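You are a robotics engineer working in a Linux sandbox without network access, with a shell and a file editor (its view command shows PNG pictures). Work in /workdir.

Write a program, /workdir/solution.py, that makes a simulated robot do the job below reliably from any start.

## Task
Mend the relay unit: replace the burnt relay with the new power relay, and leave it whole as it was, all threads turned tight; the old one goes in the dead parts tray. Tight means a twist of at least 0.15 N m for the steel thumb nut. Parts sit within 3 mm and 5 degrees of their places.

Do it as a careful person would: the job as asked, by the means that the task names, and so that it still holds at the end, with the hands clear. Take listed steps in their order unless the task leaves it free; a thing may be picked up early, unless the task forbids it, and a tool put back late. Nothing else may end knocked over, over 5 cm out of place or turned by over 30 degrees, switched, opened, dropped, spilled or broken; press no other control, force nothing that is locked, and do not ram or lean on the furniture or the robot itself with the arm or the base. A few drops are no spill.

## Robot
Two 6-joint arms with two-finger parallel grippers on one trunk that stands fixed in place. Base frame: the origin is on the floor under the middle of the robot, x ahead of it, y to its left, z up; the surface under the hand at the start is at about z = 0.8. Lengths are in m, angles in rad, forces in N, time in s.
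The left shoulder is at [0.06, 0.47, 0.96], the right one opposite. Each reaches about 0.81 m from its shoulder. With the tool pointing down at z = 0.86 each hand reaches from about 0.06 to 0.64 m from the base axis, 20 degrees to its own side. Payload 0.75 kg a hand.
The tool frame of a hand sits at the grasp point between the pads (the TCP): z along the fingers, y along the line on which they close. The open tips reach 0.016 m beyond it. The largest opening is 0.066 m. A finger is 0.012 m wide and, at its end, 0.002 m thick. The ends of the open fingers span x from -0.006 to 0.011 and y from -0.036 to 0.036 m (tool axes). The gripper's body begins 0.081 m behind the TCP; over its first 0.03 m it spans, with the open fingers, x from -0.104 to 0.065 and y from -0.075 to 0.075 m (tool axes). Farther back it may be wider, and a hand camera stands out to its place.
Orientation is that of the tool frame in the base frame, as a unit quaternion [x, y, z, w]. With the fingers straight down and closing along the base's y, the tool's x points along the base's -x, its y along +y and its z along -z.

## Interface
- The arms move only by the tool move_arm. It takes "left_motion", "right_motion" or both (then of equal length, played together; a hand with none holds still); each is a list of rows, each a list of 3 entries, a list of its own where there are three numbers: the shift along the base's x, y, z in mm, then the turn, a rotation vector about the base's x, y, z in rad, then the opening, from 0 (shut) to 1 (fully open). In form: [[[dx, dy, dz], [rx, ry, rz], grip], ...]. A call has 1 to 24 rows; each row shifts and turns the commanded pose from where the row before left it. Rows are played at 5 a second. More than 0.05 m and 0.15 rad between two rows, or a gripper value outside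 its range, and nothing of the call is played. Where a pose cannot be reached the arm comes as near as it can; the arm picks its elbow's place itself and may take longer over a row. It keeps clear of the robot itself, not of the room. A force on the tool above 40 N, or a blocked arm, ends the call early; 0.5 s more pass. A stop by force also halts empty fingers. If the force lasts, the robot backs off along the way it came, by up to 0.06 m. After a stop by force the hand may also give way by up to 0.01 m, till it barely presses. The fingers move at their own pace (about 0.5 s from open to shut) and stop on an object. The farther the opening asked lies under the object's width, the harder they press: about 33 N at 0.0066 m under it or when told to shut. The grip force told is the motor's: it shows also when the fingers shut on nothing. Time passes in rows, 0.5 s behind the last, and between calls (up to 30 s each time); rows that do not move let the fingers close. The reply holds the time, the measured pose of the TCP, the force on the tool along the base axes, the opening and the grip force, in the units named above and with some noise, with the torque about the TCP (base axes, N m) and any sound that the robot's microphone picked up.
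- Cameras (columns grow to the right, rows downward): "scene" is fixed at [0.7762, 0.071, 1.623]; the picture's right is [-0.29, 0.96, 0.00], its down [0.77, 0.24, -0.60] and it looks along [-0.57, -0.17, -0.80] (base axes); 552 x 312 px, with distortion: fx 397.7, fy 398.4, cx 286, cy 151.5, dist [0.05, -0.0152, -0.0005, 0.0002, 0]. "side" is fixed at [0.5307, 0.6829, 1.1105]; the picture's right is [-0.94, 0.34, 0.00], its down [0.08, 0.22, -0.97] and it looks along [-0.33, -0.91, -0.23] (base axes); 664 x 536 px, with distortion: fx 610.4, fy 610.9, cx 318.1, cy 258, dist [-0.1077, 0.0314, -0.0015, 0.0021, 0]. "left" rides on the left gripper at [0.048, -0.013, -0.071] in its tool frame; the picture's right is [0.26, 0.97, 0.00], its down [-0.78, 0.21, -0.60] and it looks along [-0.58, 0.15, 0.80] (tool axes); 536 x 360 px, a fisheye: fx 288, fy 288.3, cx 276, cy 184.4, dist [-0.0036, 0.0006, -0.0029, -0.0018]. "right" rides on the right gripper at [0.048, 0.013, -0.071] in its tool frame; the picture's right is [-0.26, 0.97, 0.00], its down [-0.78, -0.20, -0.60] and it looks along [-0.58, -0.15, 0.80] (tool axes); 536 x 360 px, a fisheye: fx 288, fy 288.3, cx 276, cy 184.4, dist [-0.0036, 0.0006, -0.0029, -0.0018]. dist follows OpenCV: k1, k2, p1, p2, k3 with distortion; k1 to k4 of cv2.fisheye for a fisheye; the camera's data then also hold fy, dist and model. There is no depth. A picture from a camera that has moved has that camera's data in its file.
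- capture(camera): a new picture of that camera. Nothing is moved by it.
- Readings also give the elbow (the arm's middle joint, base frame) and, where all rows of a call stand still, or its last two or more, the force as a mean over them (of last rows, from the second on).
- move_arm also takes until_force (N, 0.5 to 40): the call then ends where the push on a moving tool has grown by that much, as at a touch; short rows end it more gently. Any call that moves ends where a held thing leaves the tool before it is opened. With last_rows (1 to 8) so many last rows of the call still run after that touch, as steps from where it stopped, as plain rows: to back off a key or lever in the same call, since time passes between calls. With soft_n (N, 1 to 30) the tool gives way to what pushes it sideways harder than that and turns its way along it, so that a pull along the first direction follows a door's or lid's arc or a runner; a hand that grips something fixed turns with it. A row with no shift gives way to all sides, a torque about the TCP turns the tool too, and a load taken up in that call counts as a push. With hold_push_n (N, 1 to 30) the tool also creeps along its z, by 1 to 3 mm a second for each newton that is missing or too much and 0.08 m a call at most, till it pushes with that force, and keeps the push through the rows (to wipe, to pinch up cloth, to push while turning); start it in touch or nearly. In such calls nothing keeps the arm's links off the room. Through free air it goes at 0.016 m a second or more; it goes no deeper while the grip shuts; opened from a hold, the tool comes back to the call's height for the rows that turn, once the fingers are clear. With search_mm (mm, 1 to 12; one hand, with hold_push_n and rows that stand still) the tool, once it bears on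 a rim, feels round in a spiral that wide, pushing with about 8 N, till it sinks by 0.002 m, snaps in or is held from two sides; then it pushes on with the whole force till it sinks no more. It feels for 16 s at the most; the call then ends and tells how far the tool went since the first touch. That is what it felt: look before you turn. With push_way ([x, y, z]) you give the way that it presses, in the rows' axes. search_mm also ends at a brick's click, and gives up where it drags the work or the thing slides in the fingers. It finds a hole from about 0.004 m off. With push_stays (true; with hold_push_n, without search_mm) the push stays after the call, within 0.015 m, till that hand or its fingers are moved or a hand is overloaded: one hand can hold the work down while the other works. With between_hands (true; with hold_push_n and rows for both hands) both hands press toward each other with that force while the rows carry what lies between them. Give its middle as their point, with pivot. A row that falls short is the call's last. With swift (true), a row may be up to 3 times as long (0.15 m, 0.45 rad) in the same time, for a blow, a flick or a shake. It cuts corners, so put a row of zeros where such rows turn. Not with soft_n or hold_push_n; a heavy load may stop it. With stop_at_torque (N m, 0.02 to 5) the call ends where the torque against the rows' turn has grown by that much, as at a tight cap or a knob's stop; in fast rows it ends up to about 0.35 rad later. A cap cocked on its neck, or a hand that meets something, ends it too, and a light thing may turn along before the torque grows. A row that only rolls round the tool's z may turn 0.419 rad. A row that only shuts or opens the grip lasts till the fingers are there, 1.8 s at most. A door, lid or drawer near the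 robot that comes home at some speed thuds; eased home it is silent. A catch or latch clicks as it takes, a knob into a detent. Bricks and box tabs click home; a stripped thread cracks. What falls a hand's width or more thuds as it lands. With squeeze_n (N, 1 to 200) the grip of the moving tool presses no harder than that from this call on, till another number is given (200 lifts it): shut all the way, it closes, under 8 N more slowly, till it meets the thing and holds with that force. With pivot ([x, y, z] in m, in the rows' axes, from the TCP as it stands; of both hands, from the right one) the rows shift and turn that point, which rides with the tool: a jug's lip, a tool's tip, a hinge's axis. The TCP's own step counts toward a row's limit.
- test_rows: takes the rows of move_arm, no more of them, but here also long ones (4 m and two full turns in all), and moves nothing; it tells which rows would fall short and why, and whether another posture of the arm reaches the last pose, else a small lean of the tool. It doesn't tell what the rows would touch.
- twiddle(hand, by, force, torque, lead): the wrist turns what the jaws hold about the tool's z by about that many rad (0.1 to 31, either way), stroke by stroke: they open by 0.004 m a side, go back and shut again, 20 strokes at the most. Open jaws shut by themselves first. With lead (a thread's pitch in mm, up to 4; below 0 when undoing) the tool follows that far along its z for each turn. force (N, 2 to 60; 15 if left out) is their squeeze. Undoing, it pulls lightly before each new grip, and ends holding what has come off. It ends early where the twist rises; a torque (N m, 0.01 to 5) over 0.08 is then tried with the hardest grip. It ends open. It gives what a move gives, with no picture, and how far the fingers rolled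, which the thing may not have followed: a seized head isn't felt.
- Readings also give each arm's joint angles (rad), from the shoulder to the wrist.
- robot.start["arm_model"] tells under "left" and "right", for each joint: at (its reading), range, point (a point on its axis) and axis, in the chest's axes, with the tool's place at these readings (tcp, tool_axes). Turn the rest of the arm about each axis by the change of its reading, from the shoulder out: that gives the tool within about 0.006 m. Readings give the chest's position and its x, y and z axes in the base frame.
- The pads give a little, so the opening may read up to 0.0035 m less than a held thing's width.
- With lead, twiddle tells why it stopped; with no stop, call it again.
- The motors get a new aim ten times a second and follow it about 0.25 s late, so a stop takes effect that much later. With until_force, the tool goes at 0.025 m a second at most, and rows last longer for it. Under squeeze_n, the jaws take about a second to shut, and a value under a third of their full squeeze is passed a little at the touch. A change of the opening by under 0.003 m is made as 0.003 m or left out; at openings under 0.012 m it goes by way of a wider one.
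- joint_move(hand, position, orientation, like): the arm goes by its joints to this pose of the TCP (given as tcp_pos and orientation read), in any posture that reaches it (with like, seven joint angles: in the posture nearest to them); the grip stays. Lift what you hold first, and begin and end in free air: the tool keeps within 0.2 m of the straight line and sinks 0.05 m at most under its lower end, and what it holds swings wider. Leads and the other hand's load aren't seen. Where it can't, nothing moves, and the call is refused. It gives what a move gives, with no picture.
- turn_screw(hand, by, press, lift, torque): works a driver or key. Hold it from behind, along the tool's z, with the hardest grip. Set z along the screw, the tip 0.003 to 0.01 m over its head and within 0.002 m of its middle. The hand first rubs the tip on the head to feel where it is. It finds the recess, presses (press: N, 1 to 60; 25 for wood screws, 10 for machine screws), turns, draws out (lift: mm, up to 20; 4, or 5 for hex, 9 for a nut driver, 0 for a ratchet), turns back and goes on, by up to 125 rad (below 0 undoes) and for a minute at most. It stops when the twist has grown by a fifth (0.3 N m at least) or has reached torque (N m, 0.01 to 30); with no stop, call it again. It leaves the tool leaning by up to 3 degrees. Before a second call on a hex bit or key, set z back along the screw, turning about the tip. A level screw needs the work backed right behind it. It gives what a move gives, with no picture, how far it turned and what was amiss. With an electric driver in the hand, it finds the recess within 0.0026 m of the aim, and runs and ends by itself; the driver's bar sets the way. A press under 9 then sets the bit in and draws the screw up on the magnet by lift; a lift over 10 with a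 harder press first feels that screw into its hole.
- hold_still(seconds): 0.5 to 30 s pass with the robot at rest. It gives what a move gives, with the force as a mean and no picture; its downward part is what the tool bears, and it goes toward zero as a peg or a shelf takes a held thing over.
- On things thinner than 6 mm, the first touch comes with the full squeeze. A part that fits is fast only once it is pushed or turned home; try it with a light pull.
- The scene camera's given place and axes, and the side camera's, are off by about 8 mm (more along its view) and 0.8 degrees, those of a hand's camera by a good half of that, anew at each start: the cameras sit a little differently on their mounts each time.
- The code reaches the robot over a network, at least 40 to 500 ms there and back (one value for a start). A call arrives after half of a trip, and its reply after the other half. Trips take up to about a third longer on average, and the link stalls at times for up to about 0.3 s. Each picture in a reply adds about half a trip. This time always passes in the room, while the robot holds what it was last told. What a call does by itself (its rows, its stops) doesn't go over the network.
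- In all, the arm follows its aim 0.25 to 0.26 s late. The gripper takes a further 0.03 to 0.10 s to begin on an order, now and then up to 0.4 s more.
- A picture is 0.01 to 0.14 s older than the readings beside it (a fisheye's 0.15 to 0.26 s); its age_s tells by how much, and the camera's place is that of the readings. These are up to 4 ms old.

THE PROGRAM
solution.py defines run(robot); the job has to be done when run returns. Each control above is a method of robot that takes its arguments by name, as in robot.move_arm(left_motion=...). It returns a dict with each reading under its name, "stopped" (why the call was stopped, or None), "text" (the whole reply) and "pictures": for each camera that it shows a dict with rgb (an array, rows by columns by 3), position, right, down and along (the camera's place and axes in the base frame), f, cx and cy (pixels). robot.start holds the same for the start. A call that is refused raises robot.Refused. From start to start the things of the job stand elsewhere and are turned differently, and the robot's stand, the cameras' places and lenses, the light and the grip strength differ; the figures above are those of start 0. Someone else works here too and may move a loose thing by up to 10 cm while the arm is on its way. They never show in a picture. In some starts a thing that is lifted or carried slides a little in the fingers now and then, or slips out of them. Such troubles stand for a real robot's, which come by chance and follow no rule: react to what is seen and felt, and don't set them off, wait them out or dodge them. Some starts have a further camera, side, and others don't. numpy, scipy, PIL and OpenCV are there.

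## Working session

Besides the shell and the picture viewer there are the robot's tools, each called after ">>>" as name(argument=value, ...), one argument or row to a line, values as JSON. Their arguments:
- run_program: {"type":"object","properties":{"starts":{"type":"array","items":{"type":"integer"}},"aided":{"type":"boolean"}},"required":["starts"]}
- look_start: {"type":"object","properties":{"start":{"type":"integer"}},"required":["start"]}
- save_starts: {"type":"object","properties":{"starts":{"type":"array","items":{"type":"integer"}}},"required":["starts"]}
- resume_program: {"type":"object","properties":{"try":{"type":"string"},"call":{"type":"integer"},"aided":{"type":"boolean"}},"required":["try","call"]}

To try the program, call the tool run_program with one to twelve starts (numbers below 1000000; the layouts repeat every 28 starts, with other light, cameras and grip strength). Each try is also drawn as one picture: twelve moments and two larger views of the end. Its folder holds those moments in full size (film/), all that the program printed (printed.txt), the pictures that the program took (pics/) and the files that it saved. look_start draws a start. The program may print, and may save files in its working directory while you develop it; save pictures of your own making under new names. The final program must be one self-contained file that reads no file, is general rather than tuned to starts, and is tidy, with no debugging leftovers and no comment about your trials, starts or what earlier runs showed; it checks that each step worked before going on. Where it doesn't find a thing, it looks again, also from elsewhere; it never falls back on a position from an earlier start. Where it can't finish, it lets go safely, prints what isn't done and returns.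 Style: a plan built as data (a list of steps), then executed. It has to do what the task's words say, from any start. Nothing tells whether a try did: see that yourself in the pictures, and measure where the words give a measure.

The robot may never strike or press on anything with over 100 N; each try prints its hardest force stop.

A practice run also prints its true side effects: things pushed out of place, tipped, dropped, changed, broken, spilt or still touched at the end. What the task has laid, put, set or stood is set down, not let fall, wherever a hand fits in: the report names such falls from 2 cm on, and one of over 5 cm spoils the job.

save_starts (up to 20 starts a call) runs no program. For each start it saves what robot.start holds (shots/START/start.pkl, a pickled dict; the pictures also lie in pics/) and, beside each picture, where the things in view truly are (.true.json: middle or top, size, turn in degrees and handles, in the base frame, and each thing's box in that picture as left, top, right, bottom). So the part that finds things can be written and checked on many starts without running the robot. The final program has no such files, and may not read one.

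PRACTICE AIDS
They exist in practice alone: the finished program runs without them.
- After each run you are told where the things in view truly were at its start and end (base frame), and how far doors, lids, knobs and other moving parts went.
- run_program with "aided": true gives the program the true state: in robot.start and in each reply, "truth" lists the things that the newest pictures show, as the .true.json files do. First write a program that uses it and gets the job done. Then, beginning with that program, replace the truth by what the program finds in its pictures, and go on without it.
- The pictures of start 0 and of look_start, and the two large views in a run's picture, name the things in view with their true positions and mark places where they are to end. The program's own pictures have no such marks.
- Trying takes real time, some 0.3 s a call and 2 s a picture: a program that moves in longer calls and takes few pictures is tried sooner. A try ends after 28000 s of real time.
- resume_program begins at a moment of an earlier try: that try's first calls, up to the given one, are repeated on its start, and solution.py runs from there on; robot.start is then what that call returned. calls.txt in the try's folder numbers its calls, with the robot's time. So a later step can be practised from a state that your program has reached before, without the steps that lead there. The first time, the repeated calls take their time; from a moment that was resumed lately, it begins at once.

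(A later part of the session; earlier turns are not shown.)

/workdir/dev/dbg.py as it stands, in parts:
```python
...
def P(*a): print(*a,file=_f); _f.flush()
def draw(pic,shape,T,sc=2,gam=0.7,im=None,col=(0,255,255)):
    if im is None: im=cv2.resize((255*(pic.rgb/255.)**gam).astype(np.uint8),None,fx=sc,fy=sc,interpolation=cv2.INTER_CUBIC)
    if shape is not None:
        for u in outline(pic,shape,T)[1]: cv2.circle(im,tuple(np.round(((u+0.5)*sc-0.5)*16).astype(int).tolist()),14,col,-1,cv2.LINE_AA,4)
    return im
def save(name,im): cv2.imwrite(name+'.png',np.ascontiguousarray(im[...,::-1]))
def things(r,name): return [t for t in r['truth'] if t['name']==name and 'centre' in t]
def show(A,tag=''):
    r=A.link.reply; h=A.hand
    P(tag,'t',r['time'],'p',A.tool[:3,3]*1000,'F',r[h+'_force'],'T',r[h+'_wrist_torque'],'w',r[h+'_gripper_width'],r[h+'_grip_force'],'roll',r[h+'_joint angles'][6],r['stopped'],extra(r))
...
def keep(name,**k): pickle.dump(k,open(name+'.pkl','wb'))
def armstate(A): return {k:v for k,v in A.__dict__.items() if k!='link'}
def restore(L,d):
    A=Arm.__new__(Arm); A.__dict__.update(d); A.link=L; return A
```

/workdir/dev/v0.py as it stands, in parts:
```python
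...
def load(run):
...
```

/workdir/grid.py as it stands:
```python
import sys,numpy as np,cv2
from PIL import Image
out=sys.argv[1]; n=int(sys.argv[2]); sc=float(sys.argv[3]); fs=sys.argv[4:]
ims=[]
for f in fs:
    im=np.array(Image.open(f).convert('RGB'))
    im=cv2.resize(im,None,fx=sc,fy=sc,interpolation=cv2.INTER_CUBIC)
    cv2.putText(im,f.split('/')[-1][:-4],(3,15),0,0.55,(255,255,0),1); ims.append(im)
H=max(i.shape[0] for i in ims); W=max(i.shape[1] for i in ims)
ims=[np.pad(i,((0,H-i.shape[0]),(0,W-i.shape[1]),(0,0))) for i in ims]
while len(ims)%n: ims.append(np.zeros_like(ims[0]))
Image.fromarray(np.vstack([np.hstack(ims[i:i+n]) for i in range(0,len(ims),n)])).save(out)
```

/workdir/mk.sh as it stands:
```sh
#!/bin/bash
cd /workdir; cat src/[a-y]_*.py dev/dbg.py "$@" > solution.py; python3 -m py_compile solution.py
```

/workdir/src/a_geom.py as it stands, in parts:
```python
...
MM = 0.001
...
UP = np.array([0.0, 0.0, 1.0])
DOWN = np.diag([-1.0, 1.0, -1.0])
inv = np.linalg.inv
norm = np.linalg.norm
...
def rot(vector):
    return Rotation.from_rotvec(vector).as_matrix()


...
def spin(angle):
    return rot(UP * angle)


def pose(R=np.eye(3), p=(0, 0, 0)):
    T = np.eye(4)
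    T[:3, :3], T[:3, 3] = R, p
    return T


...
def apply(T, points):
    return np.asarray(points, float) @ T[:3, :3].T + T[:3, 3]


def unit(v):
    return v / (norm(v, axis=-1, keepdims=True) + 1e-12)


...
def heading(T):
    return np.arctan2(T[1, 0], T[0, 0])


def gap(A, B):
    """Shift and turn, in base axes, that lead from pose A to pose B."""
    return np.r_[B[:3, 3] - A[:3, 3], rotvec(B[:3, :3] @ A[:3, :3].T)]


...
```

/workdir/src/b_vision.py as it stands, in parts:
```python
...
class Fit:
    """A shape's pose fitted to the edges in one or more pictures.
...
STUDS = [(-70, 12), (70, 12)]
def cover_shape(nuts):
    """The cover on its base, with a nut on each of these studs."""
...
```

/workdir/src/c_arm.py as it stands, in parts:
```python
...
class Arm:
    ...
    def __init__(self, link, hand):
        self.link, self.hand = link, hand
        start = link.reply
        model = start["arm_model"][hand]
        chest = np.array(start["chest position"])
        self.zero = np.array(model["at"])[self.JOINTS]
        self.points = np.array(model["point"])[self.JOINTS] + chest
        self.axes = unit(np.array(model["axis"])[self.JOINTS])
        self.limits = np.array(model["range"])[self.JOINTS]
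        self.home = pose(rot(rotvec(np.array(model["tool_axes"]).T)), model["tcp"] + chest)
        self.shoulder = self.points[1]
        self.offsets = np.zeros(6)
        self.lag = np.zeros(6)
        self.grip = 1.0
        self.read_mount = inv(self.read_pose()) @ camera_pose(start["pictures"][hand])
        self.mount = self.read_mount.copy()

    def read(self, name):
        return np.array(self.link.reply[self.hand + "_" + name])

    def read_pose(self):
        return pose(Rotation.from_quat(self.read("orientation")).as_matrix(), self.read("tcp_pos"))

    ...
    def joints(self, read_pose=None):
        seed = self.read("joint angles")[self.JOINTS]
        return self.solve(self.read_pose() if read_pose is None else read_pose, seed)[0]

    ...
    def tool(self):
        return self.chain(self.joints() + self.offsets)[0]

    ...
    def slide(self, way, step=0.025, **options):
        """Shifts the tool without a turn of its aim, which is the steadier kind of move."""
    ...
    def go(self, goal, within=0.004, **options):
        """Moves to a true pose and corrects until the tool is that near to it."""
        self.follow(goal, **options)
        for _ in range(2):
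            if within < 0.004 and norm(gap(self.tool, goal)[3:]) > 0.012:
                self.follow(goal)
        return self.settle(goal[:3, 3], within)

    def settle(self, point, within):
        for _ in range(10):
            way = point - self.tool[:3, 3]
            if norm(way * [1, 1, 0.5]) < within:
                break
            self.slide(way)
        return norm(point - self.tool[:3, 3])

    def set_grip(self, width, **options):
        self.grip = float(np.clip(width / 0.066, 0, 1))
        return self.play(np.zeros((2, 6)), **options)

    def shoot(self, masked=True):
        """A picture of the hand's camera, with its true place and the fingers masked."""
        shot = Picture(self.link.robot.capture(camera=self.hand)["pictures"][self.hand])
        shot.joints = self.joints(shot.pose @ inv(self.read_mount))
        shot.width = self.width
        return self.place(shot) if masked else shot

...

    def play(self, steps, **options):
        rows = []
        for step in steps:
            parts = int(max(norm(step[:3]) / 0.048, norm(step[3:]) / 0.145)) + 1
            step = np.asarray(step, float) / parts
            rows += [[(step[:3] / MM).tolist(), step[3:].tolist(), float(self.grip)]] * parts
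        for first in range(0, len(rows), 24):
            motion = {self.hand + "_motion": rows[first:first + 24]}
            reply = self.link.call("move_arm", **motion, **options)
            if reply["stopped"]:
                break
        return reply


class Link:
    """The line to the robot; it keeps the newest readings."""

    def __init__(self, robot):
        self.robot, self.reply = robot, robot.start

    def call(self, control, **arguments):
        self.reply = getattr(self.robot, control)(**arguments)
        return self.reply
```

```bash
cd /workdir; cat runs/014*/log.txt | cut -c1-220
```

```text
tilt [-20.86 -47.86] err [-3.39 -2.23  6.58]
ready t 54.4 p [ 322.43 -182.43  902.47] F [-5.0, -6.9, -0.4] T [-0.03, -0.03, 0.07] w 0.0339 0.0 roll 2.716 None []
shut t 55.9 p [ 322.83 -182.02  903.16] F [-4.1, -6.7, 0.7] T [0.07, -0.2, 0.04] w 0.0221 33.3 roll 2.716 None []
turned t 59.3 p [ 323.07 -181.51  903.48] F [2.3, 0.0, 6.6] T [-0.09, 0.14, -0.13] w 0.0221 32.8 roll -2.651 None []
[([0.346, -0.046, 0.892], -100.0, 0), ([0.321, -0.184, 0.893], -148.0, 0), ([0.322, -0.113, 0.849], -100.0, 0)]
pull t 60.6 p [ 322.87 -181.51  903.47] F [-0.1, -0.1, -4.2] T [0.17, -0.1, -0.05] w 0.0221 32.9 roll -2.66 None []
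tilt [-49.3  -61.36] err [1.36 5.56 4.71]
ready t 71.5 p [ 322.96 -182.26  904.31] F [-5.7, -7.5, -0.8] T [0.05, -0.04, 0.1] w 0.0339 0.0 roll 2.669 None []
shut t 72.8 p [ 323.26 -182.36  904.31] F [-2.7, -4.4, 1.1] T [0.03, -0.01, 0.07] w 0.0221 33.5 roll 2.67 None []
turned t 76.2 p [ 323.38 -181.45  904.5 ] F [2.8, 0.2, 5.6] T [-0.07, 0.17, -0.1] w 0.0221 33.1 roll -2.693 None []
[([0.346, -0.046, 0.892], -100.0, 0), ([0.321, -0.184, 0.894], 154.0, 0), ([0.322, -0.113, 0.849], -100.0, 0)]
pull t 77.5 p [ 323.19 -181.45  904.51] F [1.1, 0.9, -4.5] T [0.01, -0.05, -0.06] w 0.0221 33.0 roll -2.7 None []
tilt [-73.2  -69.45] err [1.79 5.41 6.87]
ready t 90.5 p [ 321.98 -182.01  904.77] F [-5.4, -6.3, -0.6] T [0.05, -0.07, -0.05] w 0.0339 0.0 roll 2.665 None []
shut t 91.7 p [ 323.07 -182.71  904.74] F [-2.0, -2.4, 1.5] T [-0.16, -0.02, -0.04] w 0.0224 32.8 roll 2.665 None []
turned t 95.1 p [ 323.84 -181.09  905.98] F [2.4, 3.9, 3.2] T [-0.09, 0.04, -0.04] w 0.0221 32.6 roll -2.71 None []
[([0.346, -0.046, 0.892], -100.0, 0), ([0.321, -0.184, 0.895], 95.0, 0), ([0.321, -0.113, 0.849], -100.0, 0)]
pull t 96.4 p [ 323.64 -181.09  906.08] F [0.6, 2.4, -5.3] T [0.15, -0.08, -0.08] w 0.0221 32.8 roll -2.717 None []
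tilt [-85.45 -86.78] err [2.07 0.24 7.93]
ready t 106.3 p [ 322.63 -182.67  905.84] F [-4.8, -4.5, -0.4] T [0.04, 0.0, -0.1] w 0.0339 0.0 roll 2.688 None []
shut t 107.5 p [ 322.94 -182.68  905.85] F [-2.9, -3.3, -0.7] T [0.03, -0.08, -0.01] w 0.0224 32.7 roll 2.688 None []
turned t 111.0 p [ 323.93 -181.07  906.03] F [2.0, 4.1, 2.2] T [-0.08, 0.04, -0.07] w 0.0221 32.8 roll -2.695 None []
[([0.346, -0.046, 0.892], -100.0, 0), ([0.321, -0.184, 0.896], 34.0, 0), ([0.321, -0.113, 0.849], -100.0, 0)]
pull t 112.2 p [ 323.73 -181.07  906.13] F [-0.2, 0.4, -10.8] T [0.24, -0.18, -0.03] w 0.0221 33.2 roll -2.702 None []
tilt [-91.59 -98.76] err [ 1.83 -1.35  9.64]
ready t 120.9 p [ 322.3  -182.46  906.59] F [4.4, 7.2, -1.2] T [0.08, -0.07, -0.07] w 0.0339 0.1 roll 2.69 None []
shut t 122.1 p [ 322.5  -183.16  906.68] F [6.2, 6.8, 0.0] T [-0.1, 0.0, -0.04] w 0.0224 33.0 roll 2.69 None []
turned t 125.8 p [ 320.47 -182.08  909.17] F [5.7, 7.0, -0.2] T [0.05, 0.07, -0.13] w 0.0221 33.0 roll -2.695 None []
[([0.346, -0.047, 0.892], -102.0, 0), ([0.317, -0.184, 0.897], -26.0, 0), ([0.32, -0.114, 0.849], -102.0, 0)]
pull t 127.0 p [ 320.38 -181.98  909.28] F [-5.1, -5.2, -11.3] T [0.48, -0.08, -0.01] w 0.0221 32.6 roll -2.697 None []
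tilt [-108.07 -106.34] err [ 0.23 -0.43 10.2 ]
ready t 133.6 p [ 322.3  -181.94  908.77] F [4.7, 4.1, 0.9] T [-0.04, 0.04, 0.05] w 0.0342 0.0 roll 2.684 None []
shut t 134.8 p [ 320.7  -181.04  908.68] F [4.7, 5.4, 2.7] T [-0.03, 0.07, 0.02] w 0.0227 33.2 roll 2.684 None []
turned t 138.3 p [ 323.91 -180.85  910.58] F [8.8, 8.0, 1.7] T [0.05, 0.03, -0.07] w 0.0224 32.4 roll -2.69 None []
[([0.346, -0.047, 0.892], -102.0, 0), ([0.317, -0.184, 0.897], -83.0, 0), ([0.32, -0.114, 0.849], -102.0, 0)]
pull t 139.6 p [ 321.   -181.14  910.64] F [-2.8, -2.3, -10.8] T [0.43, -0.09, -0.07] w 0.0221 33.1 roll -2.695 None []
tilt [-125.87 -115.5 ] err [-2.92  1.99 12.05]
ready t 146.2 p [ 322.74 -182.71  909.03] F [3.5, 5.6, 1.0] T [-0.1, 0.04, -0.1] w 0.0342 1.2 roll 2.667 None []
shut t 147.8 p [ 318.19 -180.61  908.92] F [-0.5, 4.6, 2.2] T [-0.06, 0.02, 0.07] w 0.0227 33.2 roll 2.667 None []
turned t 151.2 p [ 325.27 -180.72  906.16] F [8.0, 12.4, 0.6] T [-0.07, 0.04, -0.11] w 0.0195 32.5 roll -2.702 None []
[([0.345, -0.049, 0.892], -103.0, 0), ([0.314, -0.185, 0.898], -138.0, 0), ([0.318, -0.114, 0.849], -103.0, 0)]
pull t 152.5 p [ 322.12 -180.52  906.4 ] F [-2.4, 0.6, -12.2] T [0.2, -0.28, -0.07] w 0.0195 33.1 roll -2.709 None []
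tilt [-155.02 -125.98] err [-2.05 -1.07 11.49]
ready t 168.6 p [ 321.42 -182.06  909.91] F [-13.6, -4.2, -2.1] T [0.0, -0.16, -0.03] w 0.0355 3.9 roll 2.658 None []
shut t 169.8 p [ 319.41 -180.56  909.82] F [-13.4, -3.0, 0.3] T [-0.1, -0.22, -0.09] w 0.0221 33.1 roll 2.658 None []
turned t 173.9 p [ 342.49 -190.26  909.86] F [-0.7, -1.5, -0.8] T [0.04, -0.09, -0.02] w 0.0 23.4 roll -2.719 stopped in row 14 (right hand): the held thing left the tool; the commanded pose is now the measured one ['sto
[([0.345, -0.052, 0.892], -100.0, 0), ([0.321, -0.191, 0.899], -16.0, 2), ([0.321, -0.12, 0.849], -100.0, 0)]
pull t 175.2 p [ 341.37 -192.26  912.46] F [-1.2, -0.7, -3.9] T [0.07, -0.08, -0.06] w 0.0 23.5 roll -2.719 None []
free?
[([0.345, -0.052, 0.892], -100.0, 0), ([0.321, -0.19, 0.898], -24.0, 0), ([0.321, -0.12, 0.849], -100.0, 0)]
```

```bash
cd /workdir; python3 - <<'E'
s=open('/workdir/src/c_arm.py').read()
s=s.replace('''        self.grip = 1.0
''','''        self.grip = 1.0
        self.axis = self.read_pose()[:3, 2]
''')
a=s.index('    def play(');b=s.index('class Link')
s=s[:a]+'''    def rolls(self, angle, rise=0.0, pace=0.4):
        """Steps that roll the wrist alone, by this angle about the tool's z."""
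        count = int(abs(angle) / pace) + 1
        return [np.r_[UP * rise, self.axis * angle] / count] * count

    def find_axis(self, end):
        """Rolls half a turn, up to this wrist angle, to learn the axis of the commanded pose."""
        self.axis = self.read_pose()[:3, 2]
        self.play(self.rolls(end - np.sign(end) * np.pi - self.joints()[5]))
        before = self.read_pose()[:3, 2]
        self.play(self.rolls(np.sign(end) * np.pi))
        self.axis = unit(self.axis + (self.read_pose()[:3, 2] - before) / 2)

    def play(self, steps, **options):
        rows = []
        for step in steps:
            turn = 0.41 if norm(np.cross(step[3:], self.axis)) < 1e-6 else 0.145
            parts = int(max(norm(step[:3]) / 0.048, norm(step[3:]) / turn)) + 1
            rows += [[(step[:3] / parts / MM).tolist(), (step[3:] / parts).tolist(), self.grip]] * parts
            self.axis = rot(step[3:]) @ self.axis
        for first in range(0, len(rows), 24):
            motion = {self.hand + "_motion": rows[first:first + 24]}
            reply = self.link.call("move_arm", **motion, **options)
            if reply["stopped"]:
                break
        return reply


'''+s[b:]
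open('/workdir/src/c_arm.py','w').write(s)
E
cat > dev/e5.py <<'E'
def nuts(robot):
    r=robot.capture(camera='right')
    return [(t['centre'],t['yaw'],t['tilt']) for t in (things(r,'steel thumb nut')+things(r,'relay unit')) if t['centre'][1]<-0.1]
def level(A,p):
    T=A.tool; A.go(pose(rot(np.cross(T[:3,2],-UP))@T[:3,:3],p),0.0006)
def run(robot):
    d=pickle.load(open('/workdir/runs/013_start15/s1.pkl','rb')); L=Link(robot); A=restore(L,d['A']); U=d['U']; A.axis=A.read_pose()[:3,2]
    n=apply(U,[0.07,0.012,0.1]); z=0.903
    A.slide(UP*0.02); A.find_axis(2.7); P('b',(A.axis-A.read_pose()[:3,2])*1000); level(A,np.r_[n[:2],z]); P('b',(A.axis-A.read_pose()[:3,2])*1000)
    for i in range(17):
        P('tilt',A.tool[:2,2]*1000,'err',(A.tool[:3,3]-np.r_[n[:2],z])*1000)
        A.settle(np.r_[n[:2],z],0.0008)
        A.grip=0.; A.play([np.zeros(6)]*3+A.rolls(-5.4,0.00086))
        z0=A.tool[2,3]; t=A.tool[:2,2]*1000
        A.slide(UP*0.003); z+=0.00086; P(i,t,'rise %.1f'%((A.tool[2,3]-z0)*1000),A.read('force'),A.width,nuts(robot))
        if A.tool[2,3]-z0>0.0018:
            P('free?'); A.slide(UP*0.02); show(A); P(nuts(robot)); robot.capture(camera='side'); break
        A.slide(UP*(z0-A.tool[2,3]-0.0003))
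        A.grip=0.5; A.play([np.zeros(6)]*3+A.rolls(5.4))
    keep('s2',A=armstate(A),B=d['B'],U=U)
E
./mk.sh dev/e5.py
```

```text
(no output)
```

>>> resume_program(
  try="013_start15",
  call=29,
  aided=true,
)

```text
start 15: the program ran to its end; ended at 196 s after 94 calls; force stops 0; side effects: ru nut is still touched; picture: runs/015_start15/film.png
truly, at the start (base frame, m): relay unit middle [0.322, -0.112, 0.849], turned -100.0 degrees; unit cover middle [0.322, -0.112, 0.864], turned -100.0 degrees; power relay middle [0.36, -0.317, 0.833], turned -83.0 degrees; steel thumb nut middle [0.346, -0.046, 0.892], turned -100.0 degrees; steel thumb nut middle [0.321, -0.183, 0.892], turned -100.0 degrees; dead parts tray top [0.37, 0.101, 0.804], turned -103.0 degrees; dead parts tray middle [0.37, 0.101, 0.812], turned -103.0 degrees; relay holder middle [0.358, -0.318, 0.814], turned -83.0 degrees; jumper board middle [0.567, -0.033, 0.811], turned -73.0 degrees; edge connector adapter middle [0.55, -0.099, 0.804], turned -95.0 degrees; chip tester power switch middle [0.567, 0.294, 0.845], slid to 0.0 (shut 0.0, open 0.012); tin signal modulator middle [0.578, -0.243, 0.813], turned -98.0 degrees; 20-pin memory chip marked 006 middle [0.554, -0.15, 0.805], turned -102.0 degrees; printer port bracket middle [0.627, -0.022, 0.813], turned -82.0 degrees; clear relay middle [0.598, -0.108, 0.812], turned -83.0 degrees; 20-pin memory chip marked 005 middle [0.564, -0.151, 0.805], turned -112.0 degrees
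truly, at the end (base frame, m): relay unit middle [0.321, -0.115, 0.849], turned -101.0 degrees; unit cover middle [0.321, -0.115, 0.864], turned -101.0 degrees; power relay middle [0.36, -0.317, 0.833], turned -83.0 degrees; steel thumb nut middle [0.346, -0.049, 0.892], turned -101.0 degrees; steel thumb nut middle [0.32, -0.185, 0.923], turned 168.0 degrees; dead parts tray top [0.37, 0.101, 0.804], turned -103.0 degrees; relay holder middle [0.358, -0.318, 0.814], turned -83.0 degrees; 20-pin memory chip marked 006 middle [0.554, -0.15, 0.805], turned -102.0 degrees; 20-pin memory chip marked 005 middle [0.564, -0.151, 0.805], turned -112.0 degrees; edge connector adapter middle [0.55, -0.099, 0.804], turned -95.0 degrees; 16-pin memory chip middle [0.578, -0.154, 0.805], turned -98.0 degrees; tin signal modulator middle [0.578, -0.243, 0.813], turned -98.0 degrees; red wire middle [0.581, -0.267, 0.803]; orange wire middle [0.589, -0.266, 0.805]; slot cover middle [0.597, -0.178, 0.805], turned -59.0 degrees; clear relay middle [0.598, -0.108, 0.812], turned -83.0 degrees
truly, parts that move: chip tester power switch slides from 0 (shut) to 12 (open) mm: 0 at the start, 0 to 0 on the way, 0 at the end
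```

```bash
cd /workdir; cat runs/015*/log.txt | cut -c1-220
```

```text
b [15.57 21.48 -2.49]
b [15.96 16.84 -0.47]
tilt [-3.95  0.78] err [ 0.06  0.5  -0.15]
0 [-2.49  4.69] rise 0.1 [-4.6 -2.7 -8.6] 0.0221 [([0.321, -0.184, 0.893], -150.0, 0), ([0.322, -0.113, 0.849], -100.0, 0)]
tilt [-11.94  -8.04] err [-0.46 -2.07  0.71]
1 [-4.1   2.39] rise 0.1 [ -5.7  -2.7 -13.5] 0.0221 [([0.318, -0.184, 0.894], 156.0, 0), ([0.32, -0.113, 0.849], -101.0, 0)]
tilt [-10.51  -6.73] err [-1.59 -3.38  2.93]
2 [-4.72  6.27] rise 0.4 [ -6.8  -4.6 -15.2] 0.0221 [([0.314, -0.185, 0.895], 101.0, 0), ([0.318, -0.114, 0.849], -103.0, 0)]
tilt [-13.29  -6.4 ] err [-2.99 -2.28  1.78]
3 [-9.36  9.41] rise 0.6 [ -5.4  -3.  -14.2] 0.0202 [([0.313, -0.186, 0.896], 17.0, 0), ([0.317, -0.115, 0.849], -103.0, 0)]
tilt [-16.75 -11.62] err [-2.2  -3.16  0.89]
4 [-5.55 10.22] rise 0.2 [-5.2 -2.6 -8.9] 0.0202 [([0.313, -0.186, 0.896], 168.0, 0), ([0.317, -0.115, 0.849], -103.0, 0)]
tilt [-22.23 -10.83] err [-2.07 -4.05  0.72]
5 [-5.8  12.16] rise 0.2 [ -4.5  -0.4 -14.9] 0.0202 [([0.313, -0.186, 0.896], -73.0, 0), ([0.317, -0.115, 0.849], -103.0, 0)]
tilt [-20.91 -12.43] err [-2.49 -5.45  0.84]
6 [-6.19 14.14] rise 0.1 [ -6.5  -0.7 -14. ] 0.0198 [([0.313, -0.186, 0.897], 48.0, 0), ([0.318, -0.115, 0.849], -103.0, 0)]
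tilt [-8.24 -2.66] err [ 1.82 -4.06  5.44]
7 [-10.32  -8.72] rise 0.2 [-4.4 -3.9 -8.5] 0.0218 [([0.319, -0.186, 0.897], -85.0, 0), ([0.321, -0.115, 0.849], -101.0, 0)]
tilt [-7.42 -4.23] err [-0.92 -1.17  1.49]
8 [ 4.57 10.24] rise 0.1 [-3.7 -3.9 -3.8] 0.0221 [([0.319, -0.186, 0.898], -139.0, 0), ([0.321, -0.115, 0.849], -101.0, 0)]
tilt [-10.46  -6.73] err [-0.89 -2.97 -2.08]
9 [-2.25  2.94] rise 5.4 [-2.9 -3.9 -2.8] 0.0218 [([0.319, -0.186, 0.905], 168.0, 1), ([0.321, -0.115, 0.849], -101.0, 0)]
free?
 t 195.2 p [ 324.92 -182.68  935.85] F [1.1, 0.8, -4.8] T [0.03, -0.06, -0.05] w 0.0218 32.7 roll -2.719 None []
[([0.319, -0.185, 0.923], 168.0, 2), ([0.321, -0.115, 0.849], -101.0, 0)]
```

```bash
cd /workdir; cd runs/015_start15; ls pics | grep png | tail -4; f=($(ls pics/*png | tail -3)); python3 - <<E
import cv2,numpy as np
a=cv2.imread('${f[1]}'); b=cv2.imread('${f[2]}')
print(a.shape,b.shape)
a=cv2.resize(a,None,fx=1.5,fy=1.5,interpolation=cv2.INTER_CUBIC); b=cv2.resize(b,None,fx=540/b.shape[0],fy=540/b.shape[0],interpolation=cv2.INTER_CUBIC)
cv2.imwrite('/workdir/v/a.png',np.hstack([a,b]))
E
```

```text
138_right.png
148_right.png
150_right.png
151_side.png
(360, 536, 3) (536, 664, 3)
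```

View /workdir/v/a.png

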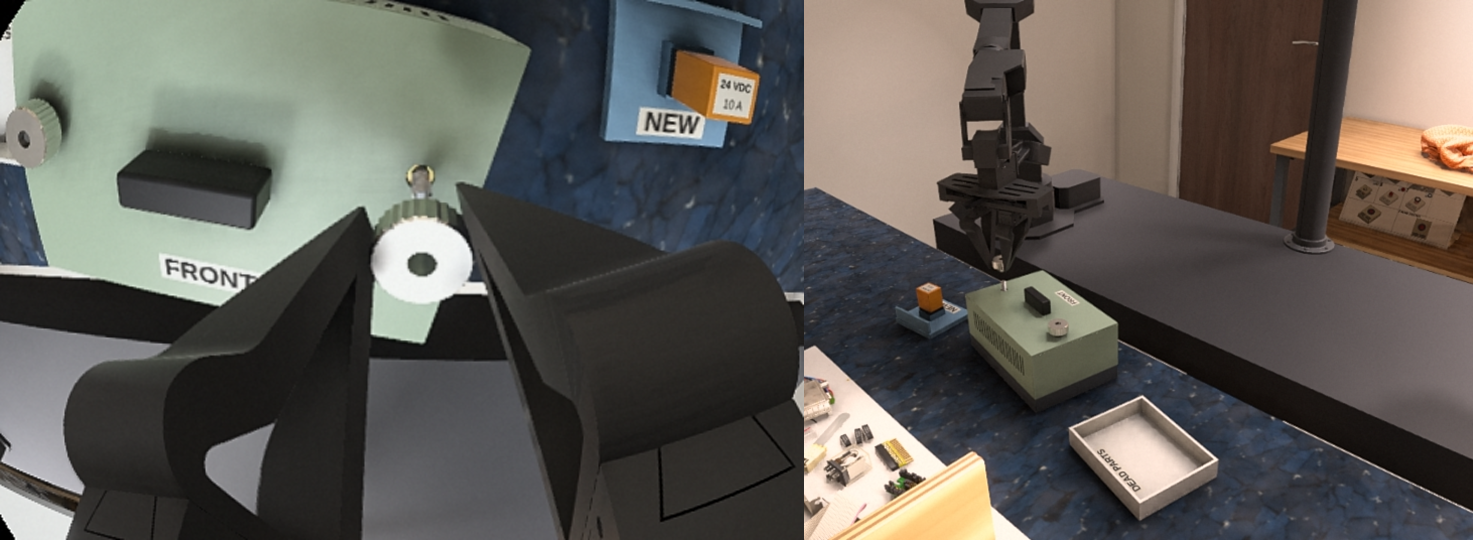

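```bash
cd /workdir; tail -3 runs/015_start15/calls.txt; cat > dev/e6.py <<'E'
def tr(robot,name,cam='right'):
    return [(t['centre'],t['yaw'],t['tilt']) for t in things(robot.capture(camera=cam),name)]
def level(A,p,tol=0.0006):
    T=A.tool; A.go(pose(rot(np.cross(T[:3,2],-UP))@T[:3,:3],p),tol)
def see_cover(A,U,nuts,tag):
    A.link.call('hold_still',seconds=0.5); s=A.shoot(); shape=cover_shape(nuts)
    f=Fit(shape,[(s,s.pose)],U,[0.005]*2+[0.001,0.004,0.004,0.05],(12,8,5,3,2,2)); P(tag,'cover',gap(U,f.pose)*1000,f.score,f.count)
    save(tag,draw(s,shape,inv(s.pose)@f.pose)); return f.pose
def down(A,p,z):
    A.go(pose(DOWN,[p[0],p[1],0.97])); A.go(pose(DOWN,[p[0],p[1],z+0.01]),0.002); show(A,'over')
    for i in range(8):
        z0=A.tool[2,3]; A.slide(-UP*0.003); show(A,'d')
        if z0-A.tool[2,3]<0.0012 and A.read('force')[2]>3: break
    A.set_grip(0.04); A.slide(UP*0.06)
def run(robot):
    d=pickle.load(open('/workdir/runs/015_start15/s2.pkl','rb')); L=Link(robot); A=restore(L,d['A']); U=d['U']
    A.slide(UP*0.04); A.play(A.rolls(3.4)); down(A,[0.27,-0.41],0.818); P(tr(robot,'steel thumb nut'))
    A.go(pose(DOWN,[0.27,-0.41,0.97]))
    n=apply(U,[-0.07,0.012,0.1]); A.go(pose(DOWN,n+[-0.03,0,0.05])); U=see_cover(A,U,STUDS[:1],'a')
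    A.go(pose(DOWN,n+UP*0.025)); A.find_axis(2.7); U=see_cover(A,U,STUDS[:1],'b'); n=apply(U,[-0.07,0.012,0.1]); z=0.903
    level(A,np.r_[n[:2],z])
    for i in range(9):
        P('tilt',A.tool[:2,2]*1000,'err',(A.tool[:3,3]-np.r_[n[:2],z])*1000)
        A.settle(np.r_[n[:2],z],0.001)
        A.grip=0.; A.play([np.zeros(6)]*3+A.rolls(-5.5,0.00086)); z+=0.00086; show(A,'t')
        if i<8: A.grip=0.5; A.play([np.zeros(6)]*3+A.rolls(5.5))
    for i in range(4): A.slide(UP*0.002); show(A,'pull')
    P(tr(robot,'steel thumb nut'),tr(robot,'relay unit'))
    A.slide(UP*0.06); A.play(A.rolls(3.4)); down(A,[0.33,-0.41],0.818); P(tr(robot,'steel thumb nut'))
    A.go(pose(DOWN,[0.33,-0.41,0.97])); A.grip=0.5
    R=spin(heading(U)+np.pi/2)@DOWN
    for k,(off,RR) in enumerate((([-0.04,-0.05,0.06],R),([-0.04,0.03,0.06],R))):
        A.go(pose(RR,apply(U,[0,0,0.1])+off)); U=see_cover(A,U,[],'c%d'%k)
    R=spin(heading(U)+np.pi)@DOWN
    A.go(pose(R,apply(U,[0,0,0.14]))); U=see_cover(A,U,[],'d'); A.go(pose(R,apply(U,[0,0,0.105])),0.0007); U=see_cover(A,U,[],'e')
    A.set_grip(0); show(A,'gripped'); keep('s3',A=armstate(A),B=d['B'],U=U); P(tr(robot,'unit cover'))
    for i in range(5): A.slide(UP*0.004); show(A,'lift')
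    P(tr(robot,'unit cover')); A.slide(UP*0.08); show(A,'lift');P(tr(robot,'unit cover','side'))
    A.go(pose(R,[0.36,-0.56,1.0])); P(tr(robot,'unit cover')); A.go(pose(R,[0.36,-0.56,0.895]))
    for i in range(8):
        z0=A.tool[2,3]; A.slide(-UP*0.004); show(A,'d')
        if z0-A.tool[2,3]<0.0015 and A.read('force')[2]>1: break
    A.set_grip(0.04); A.slide(UP*0.1); P(tr(robot,'unit cover'))
    A.grip=1.0
    for k,(dx,dy,z,roll) in enumerate(((-0.06,0,0.98,0),(-0.03,0,0.93,0),(-0.03,0,0.93,1.57),(-0.03,0,0.93,-1.57),(-0.03,0,0.95,2.9))):
        R=spin(roll); A.go(pose(R@DOWN,np.r_[U[:2,3],z]+R@[dx,dy,0])); L.call('hold_still',seconds=0.5); s=A.shoot(); keep('in%d'%k,d=s.__dict__)
    A.go(pose(DOWN,[0.3,-0.35,1.05]))
    for c in('scene','side'): r=robot.capture(camera=c); P([t for t in r['truth'] if 'relay' in t['name'] or 'unit' in t['name']])
    keep('s4',A=armstate(A),B=d['B'],U=U)
E
./mk.sh dev/e6.py
```

```text
121 195.2 s move_arm
122 195.3 s capture
123 195.6 s capture
```

>>> resume_program(
  try="015_start15",
  call=121,
  aided=true,
)

```text
start 15: the program ran to its end; ended at 449 s after 159 calls; force stops 0; side effects: none; picture: runs/016_start15/film.png
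truly, at the start (base frame, m): relay unit middle [0.322, -0.112, 0.849], turned -100.0 degrees; unit cover middle [0.322, -0.112, 0.864], turned -100.0 degrees; power relay middle [0.36, -0.317, 0.833], turned -83.0 degrees; steel thumb nut middle [0.346, -0.046, 0.892], turned -100.0 degrees; steel thumb nut middle [0.321, -0.183, 0.892], turned -100.0 degrees; dead parts tray top [0.37, 0.101, 0.804], turned -103.0 degrees; dead parts tray middle [0.37, 0.101, 0.812], turned -103.0 degrees; relay holder middle [0.358, -0.318, 0.814], turned -83.0 degrees; jumper board middle [0.567, -0.033, 0.811], turned -73.0 degrees; edge connector adapter middle [0.55, -0.099, 0.804], turned -95.0 degrees; chip tester power switch middle [0.567, 0.294, 0.845], slid to 0.0 (shut 0.0, open 0.012); tin signal modulator middle [0.578, -0.243, 0.813], turned -98.0 degrees; 20-pin memory chip marked 006 middle [0.554, -0.15, 0.805], turned -102.0 degrees; printer port bracket middle [0.627, -0.022, 0.813], turned -82.0 degrees; clear relay middle [0.598, -0.108, 0.812], turned -83.0 degrees; 20-pin memory chip marked 005 middle [0.564, -0.151, 0.805], turned -112.0 degrees
truly, at the end (base frame, m): relay unit middle [0.321, -0.115, 0.849], turned -101.0 degrees; unit cover middle [0.321, -0.115, 0.864], turned -101.0 degrees; power relay middle [0.36, -0.317, 0.833], turned -83.0 degrees; steel thumb nut middle [0.328, -0.412, 0.807], turned -15.0 degrees; steel thumb nut middle [0.267, -0.413, 0.807], turned -30.0 degrees; dead parts tray top [0.37, 0.101, 0.804], turned -103.0 degrees; relay holder middle [0.358, -0.318, 0.814], turned -83.0 degrees; cell contact slider middle [0.55, -0.509, 0.839], slid to 0.0 (shut 0.0, open 0.007); tin signal modulator middle [0.578,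 -0.243, 0.813], turned -98.0 degrees; red wire middle [0.581, -0.267, 0.803]; blue wire middle [0.59, -0.281, 0.804]; orange wire middle [0.589, -0.266, 0.805]; black wire middle [0.602, -0.284, 0.808]; black wire middle [0.6, -0.272, 0.807]; spare memory chip middle [0.524, 0.482, 0.806], turned -90.0 degrees; chip tester test key middle [0.568, 0.362, 0.84], slid to -0.0 (shut 0.0, open 0.002)
truly, parts that move: chip tester power switch slides from 0 (shut) to 12 (open) mm: 0 at the start, 0 to 0 on the way, 0 at the end; chip tester test key slides from 0 (shut) to 2 (open) mm: -0 at the start, -0 to -0 on the way, -0 at the end; cell contact slider slides from 0 (shut) to 7 (open) mm: 0 at the start, 0 to 0 on the way, 0 at the end; cell tester load key slides from 0 (shut) to 2 (open) mm: -0 at the start, -0 to -0 on the way, -0 at the end
```

```bash
cd /workdir; cd runs/016_start15; cat log.txt | cut -c1-170 | grep -v '^\[{' | tail -62; python3 ../../grid.py ../../v/a.png 2 0.7 c0.png c1.png d.png e.png
```

```text
over t 205.2 p [ 268.45 -410.69  829.13] F [2.0, -0.7, 2.7] T [0.01, 0.09, 0.03] w 0.0218 33.1 roll 0.188 None []
d t 206.2 p [ 267.27 -410.96  825.06] F [1.7, 0.0, 2.1] T [0.02, 0.09, 0.03] w 0.0218 33.1 roll 0.188 None []
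d t 207.3 p [ 266.11 -411.54  820.8 ] F [1.8, -0.2, 3.8] T [0.0, 0.06, 0.04] w 0.0218 32.9 roll 0.188 None []
d t 208.3 p [ 266.01 -411.58  819.83] F [-2.4, -2.6, 20.5] T [-0.07, 0.1, 0.05] w 0.0218 33.4 roll 0.188 None []
[([0.346, -0.049, 0.892], -101.0, 0), ([0.267, -0.413, 0.807], -30.0, 0)]
a cover [-0.57 -2.62  0.15 -1.48  1.82 -8.47] 0.8157894736842105 279
b cover [ 0.19  0.06  0.31  2.34 -1.71  0.68] 0.9539748953974896 228
tilt [-6.6  -7.01] err [0.04 0.38 0.14]
t t 245.4 p [347.69 -46.92 904.14] F [-5.9, -6.2, -0.6] T [-0.12, -0.2, -0.07] w 0.0224 33.1 roll -2.798 None []
tilt [-4.92 -8.49] err [ 2.05 -0.02  0.57]
t t 259.1 p [347.48 -47.11 903.89] F [0.6, 0.8, 4.6] T [-0.16, 0.02, -0.1] w 0.0218 33.2 roll -2.787 None []
tilt [-3.18 -1.59] err [ 1.25  2.28 -0.53]
t t 270.7 p [347.77 -46.83 907.05] F [-1.8, -3.8, 2.5] T [0.0, 0.01, -0.15] w 0.0224 33.0 roll -2.782 None []
tilt [-1.79 -0.27] err [0.93 1.77 0.9 ]
t t 281.4 p [347.08 -47.23 905.45] F [-1.0, -2.7, -2.7] T [0.2, -0.12, -0.06] w 0.0218 32.8 roll -2.787 None []
tilt [-4.76 -2.87] err [-0.78  0.56 -0.59]
t t 292.0 p [346.36 -47.43 907.22] F [-2.9, -4.4, -0.7] T [0.1, -0.09, -0.09] w 0.0224 32.8 roll -2.787 None []
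tilt [-3.13 -1.55] err [0.22 1.26 0.57]
t t 304.6 p [346.96 -47.13 909.53] F [-1.6, -3.7, -0.3] T [-0.03, -0.1, -0.09] w 0.0218 32.8 roll -2.784 None []
tilt [-3.47 -4.38] err [-0.4   0.16  1.47]
t t 312.9 p [347.46 -46.53 911.02] F [0.0, 0.7, 0.1] T [-0.05, 0.08, -0.06] w 0.0224 32.7 roll -2.782 None []
tilt [-3.88 -7.17] err [-0.21  0.86  1.8 ]
t t 322.4 p [346.98 -47.54 909.46] F [-1.4, 1.3, -0.4] T [0.17, -0.08, -0.07] w 0.0221 33.4 roll -2.794 None []
tilt [-3.49 -7.18] err [ 1.02 -2.75  0.02]
t t 333.8 p [347.57 -47.34 910.26] F [-0.9, 0.4, -0.1] T [0.01, 0.06, -0.08] w 0.0224 33.2 roll -2.791 None []
pull t 334.9 p [347.25 -47.14 912.43] F [-6.7, -10.9, -1.8] T [0.14, -0.01, -0.05] w 0.0224 32.9 roll -2.8 None []
pull t 335.9 p [347.65 -47.43 915.32] F [-6.3, -7.5, -2.8] T [0.1, -0.03, -0.05] w 0.0224 32.8 roll -2.801 None []
pull t 336.9 p [347.84 -47.03 919.21] F [-5.6, -8.2, -3.8] T [0.09, -0.03, -0.08] w 0.0224 32.8 roll -2.801 None []
pull t 338.0 p [348.23 -46.43 923.61] F [-6.8, -8.5, -2.2] T [0.05, -0.04, -0.09] w 0.0224 33.1 roll -2.801 None []
[([0.346, -0.048, 0.912], -154.0, 1), ([0.267, -0.413, 0.807], -30.0, 0)] [([0.321, -0.115, 0.849], -101.0, 0)]
over t 350.7 p [ 328.46 -409.92  826.95] F [-6.8, -2.2, 0.3] T [0.04, -0.12, 0.02] w 0.0218 32.9 roll 0.143 None []
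d t 351.7 p [ 330.08 -409.41  824.85] F [1.1, 1.1, 2.1] T [0.02, 0.08, 0.04] w 0.0218 32.8 roll 0.145 None []
d t 352.8 p [ 330.61 -409.55  821.28] F [1.6, 0.3, 2.2] T [-0.01, 0.06, 0.03] w 0.0218 33.4 roll 0.145 None []
d t 353.8 p [ 330.9  -409.64  820.97] F [-2.0, -1.4, 17.4] T [-0.05, 0.14, 0.0] w 0.0218 33.0 roll 0.145 None []
[([0.328, -0.412, 0.807], -15.0, 0), ([0.267, -0.413, 0.807], -30.0, 0)]
c0 cover [-1.32  0.41 -0.88  0.86 -0.13  1.34] 0.9523809523809523 260
c1 cover [ 0.74 -0.63  0.16 -2.11 -0.05  0.79] 0.9407114624505929 238
d cover [-0.06  0.45  0.03 -1.08 -0.86 -0.47] 1.0 101
e cover [ 0.13  0.57 -0.04 -0.41 -2.48  0.28] 0.9883720930232558 85
gripped t 386.4 p [ 322.43 -113.57  904.58] F [5.3, 5.4, 1.8] T [-0.1, 0.18, 0.07] w 0.0125 32.9 roll -0.531 None []
[([0.32, -0.114, 0.864], -101.0, 0)]
lift t 387.7 p [ 322.01 -114.26  906.94] F [-2.0, -4.9, -4.8] T [0.19, -0.12, 0.05] w 0.0125 32.6 roll -0.529 None []
lift t 388.7 p [ 321.47 -114.14  910.78] F [-2.7, -5.8, -5.3] T [0.06, -0.09, 0.1] w 0.0125 33.1 roll -0.529 None []
lift t 389.8 p [ 321.24 -114.54  912.24] F [0.9, -1.1, -7.3] T [0.07, -0.04, 0.08] w 0.0125 32.9 roll -0.529 None []
lift t 390.8 p [ 321.22 -114.53  914.73] F [1.7, 1.4, -8.6] T [0.07, -0.05, 0.05] w 0.0125 32.9 roll -0.529 None []
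lift t 391.8 p [ 321.3  -114.53  918.61] F [1.8, 1.4, -8.4] T [0.01, -0.11, 0.01] w 0.0125 33.0 roll -0.527 None []
[([0.319, -0.116, 0.879], -101.0, 1)]
lift t 394.2 p [ 321.95 -110.86 1002.6 ] F [-1.9, -2.9, 0.2] T [0.08, -0.05, -0.01] w 0.0 25.6 roll -0.532 stopped in row 5 (right hand): the held thing left the tool; th
[([0.321, -0.115, 0.864], -101.0, 0)]
[([0.321, -0.115, 0.864], -101.0, 0)]
d t 402.6 p [ 359.57 -560.32  892.67] F [1.7, -0.5, 2.7] T [0.06, 0.06, 0.07] w 0.0 25.7 roll -1.772 None []
d t 403.6 p [ 358.76 -559.97  887.4 ] F [1.1, -1.4, 3.5] T [0.04, 0.05, 0.04] w 0.0 25.6 roll -1.768 None []
d t 404.7 p [ 357.56 -559.73  881.82] F [0.3, -0.5, 2.6] T [0.08, 0.06, 0.06] w 0.0 26.0 roll -1.768 None []
d t 405.7 p [ 356.15 -559.08  876.54] F [1.1, -1.1, 4.0] T [0.06, 0.05, 0.07] w 0.0 25.4 roll -1.766 None []
d t 406.8 p [ 355.35 -559.14  871.86] F [1.3, -0.8, 4.0] T [0.04, 0.07, 0.03] w 0.0 25.9 roll -1.766 None []
d t 407.8 p [ 355.04 -559.    866.49] F [1.0, -0.7, 2.5] T [0.05, 0.07, 0.06] w 0.0 26.4 roll -1.766 None []
d t 408.9 p [ 354.04 -558.56  860.82] F [1.8, -0.5, 3.3] T [0.06, 0.06, 0.02] w 0.0 26.0 roll -1.766 None []
d t 409.9 p [ 352.94 -558.44  855.05] F [0.7, -0.3, 2.8] T [0.03, 0.08, 0.05] w 0.0 25.7 roll -1.765 None []
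[([0.321, -0.115, 0.864], -101.0, 0)]
```

View /workdir/v/a.png

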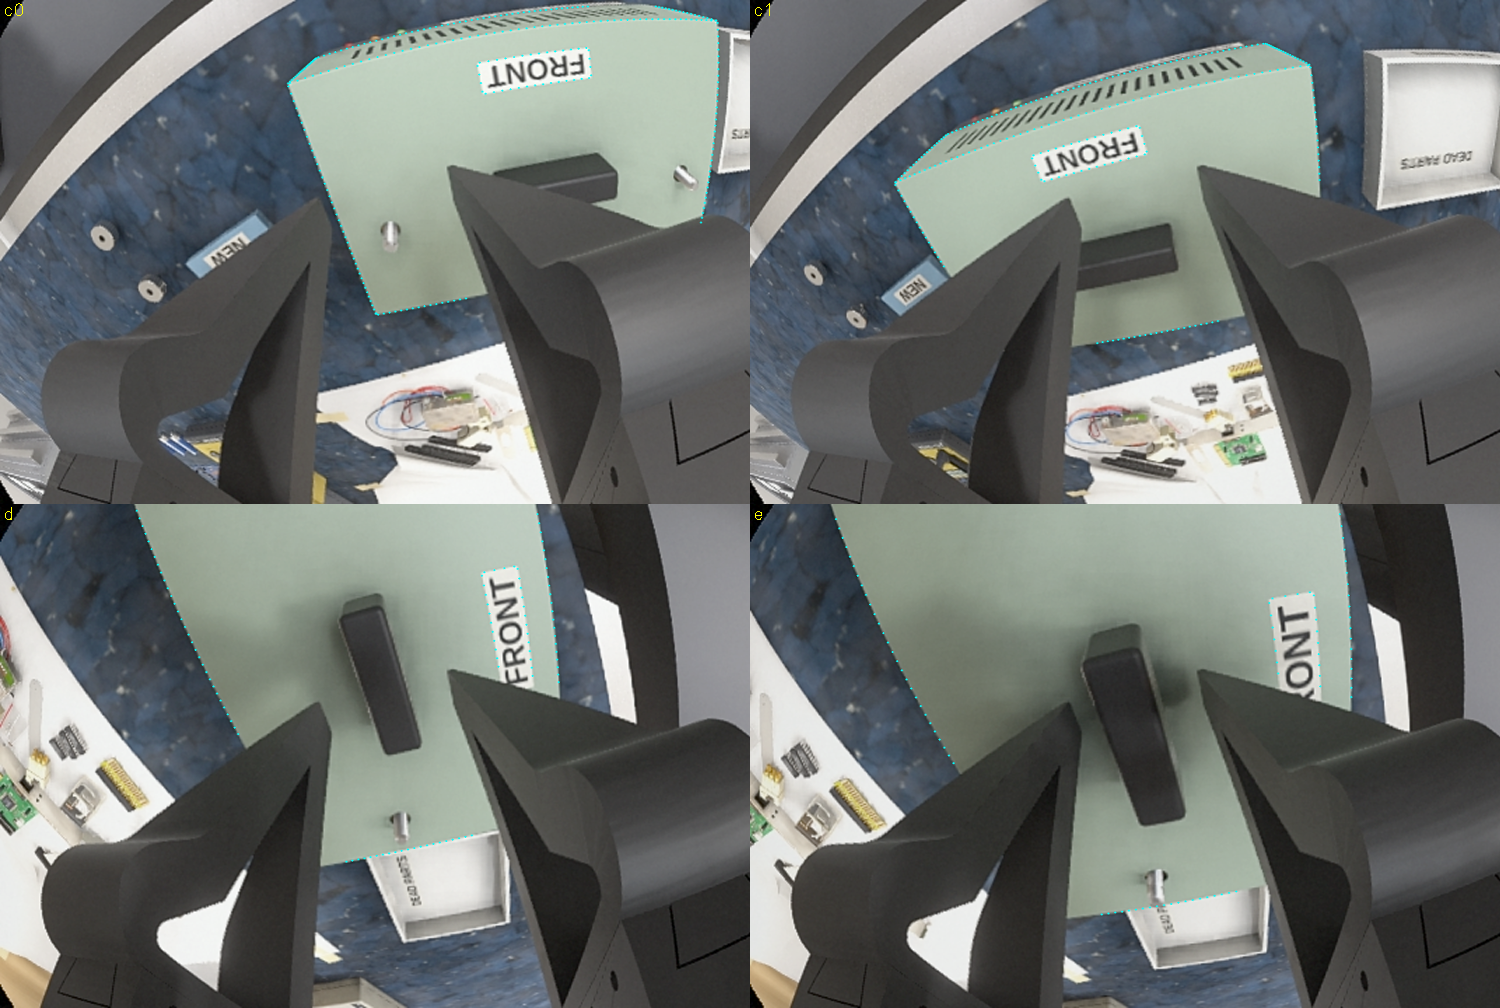

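```bash
cd /workdir; grep -n " 386.4 s" runs/016_start15/calls.txt; cat > dev/e7.py <<'E'
def tr(robot,name,cam='right'):
    return [(t['centre'],t['yaw'],t['tilt']) for t in things(robot.capture(camera=cam),name)]
def run(robot):
    d=pickle.load(open('/workdir/runs/016_start15/s3.pkl','rb')); L=Link(robot); A=restore(L,d['A']); U=d['U']
    R=spin(heading(U)+np.pi)@DOWN
    for i in range(9):
        r=A.slide(UP*0.012,step=0.006); show(A,'lift'); P(tr(robot,'unit cover'))
        if r['stopped']: return
    robot.capture(camera='side')
    A.go(pose(R,[0.36,-0.56,1.0])); P(tr(robot,'unit cover'))
    if A.width<0.005: return
    A.go(pose(R,[0.36,-0.56,0.895]))
    for i in range(8):
        z0=A.tool[2,3]; A.slide(-UP*0.004); show(A,'d')
        if z0-A.tool[2,3]<0.0015 and A.read('force')[2]>1: break
    A.set_grip(0.04); A.slide(UP*0.1); P(tr(robot,'unit cover'))
    A.grip=1.0
    for k,(dx,dy,z,roll) in enumerate(((-0.06,0,0.98,0),(-0.03,0,0.93,0),(-0.03,0,0.93,1.57),(-0.03,0,0.93,-1.57),(-0.03,0,0.95,2.9))):
        R=spin(roll); A.go(pose(R@DOWN,np.r_[U[:2,3],z]+R@[dx,dy,0])); L.call('hold_still',seconds=0.5); s=A.shoot(); keep('in%d'%k,d=s.__dict__)
    A.go(pose(DOWN,[0.3,-0.35,1.05]))
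    for c in('scene','side'): r=robot.capture(camera=c); P([t for t in r['truth'] if 'relay' in t['name'] or 'unit' in t['name']])
    keep('s4',A=armstate(A),B=d['B'],U=U)
E
./mk.sh dev/e7.py
```

```text
235:235 386.4 s move_arm
```

>>> resume_program(
  try="016_start15",
  call=235,
  aided=true,
)

```text
start 15: the program ran to its end; ended at 454 s after 53 calls; force stops 0; side effects: none; picture: runs/017_start15/film.png
truly, at the start (base frame, m): relay unit middle [0.322, -0.112, 0.849], turned -100.0 degrees; unit cover middle [0.322, -0.112, 0.864], turned -100.0 degrees; power relay middle [0.36, -0.317, 0.833], turned -83.0 degrees; steel thumb nut middle [0.346, -0.046, 0.892], turned -100.0 degrees; steel thumb nut middle [0.321, -0.183, 0.892], turned -100.0 degrees; dead parts tray top [0.37, 0.101, 0.804], turned -103.0 degrees; dead parts tray middle [0.37, 0.101, 0.812], turned -103.0 degrees; relay holder middle [0.358, -0.318, 0.814], turned -83.0 degrees; jumper board middle [0.567, -0.033, 0.811], turned -73.0 degrees; edge connector adapter middle [0.55, -0.099, 0.804], turned -95.0 degrees; chip tester power switch middle [0.567, 0.294, 0.845], slid to 0.0 (shut 0.0, open 0.012); tin signal modulator middle [0.578, -0.243, 0.813], turned -98.0 degrees; 20-pin memory chip marked 006 middle [0.554, -0.15, 0.805], turned -102.0 degrees; printer port bracket middle [0.627, -0.022, 0.813], turned -82.0 degrees; clear relay middle [0.598, -0.108, 0.812], turned -83.0 degrees; 20-pin memory chip marked 005 middle [0.564, -0.151, 0.805], turned -112.0 degrees
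truly, at the end (base frame, m): relay unit middle [0.321, -0.115, 0.849], turned -101.0 degrees; unit cover middle [0.357, -0.565, 0.84], turned -101.0 degrees; power relay middle [0.302, -0.062, 0.855], turned -101.0 degrees; power relay middle [0.36, -0.317, 0.833], turned -83.0 degrees; power relay middle [0.284, -0.157, 0.855], turned -101.0 degrees; steel thumb nut middle [0.328, -0.412, 0.807], turned -6.0 degrees; steel thumb nut middle [0.267, -0.413, 0.807], turned -30.0 degrees; burnt relay middle [0.293, -0.11, 0.855], turned -101.0 degrees; dead parts tray top [0.37, 0.101, 0.804], turned -103.0 degrees; relay holder middle [0.358, -0.318, 0.814], turned -83.0 degrees; cell contact slider middle [0.55, -0.509, 0.839], slid to 0.0 (shut 0.0, open 0.007); tin signal modulator middle [0.578, -0.243, 0.813], turned -98.0 degrees; red wire middle [0.581, -0.267, 0.803]; blue wire middle [0.59, -0.281, 0.804]; orange wire middle [0.589, -0.266, 0.805]; black wire middle [0.602, -0.284, 0.808]
truly, parts that move: chip tester power switch slides from 0 (shut) to 12 (open) mm: 0 at the start, 0 to 0 on the way, 0 at the end; chip tester test key slides from 0 (shut) to 2 (open) mm: -0 at the start, -0 to -0 on the way, -0 at the end; cell contact slider slides from 0 (shut) to 7 (open) mm: 0 at the start, 0 to 0 on the way, 0 at the end; cell tester load key slides from 0 (shut) to 2 (open) mm: -0 at the start, -0 to -0 on the way, -0 at the end
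```

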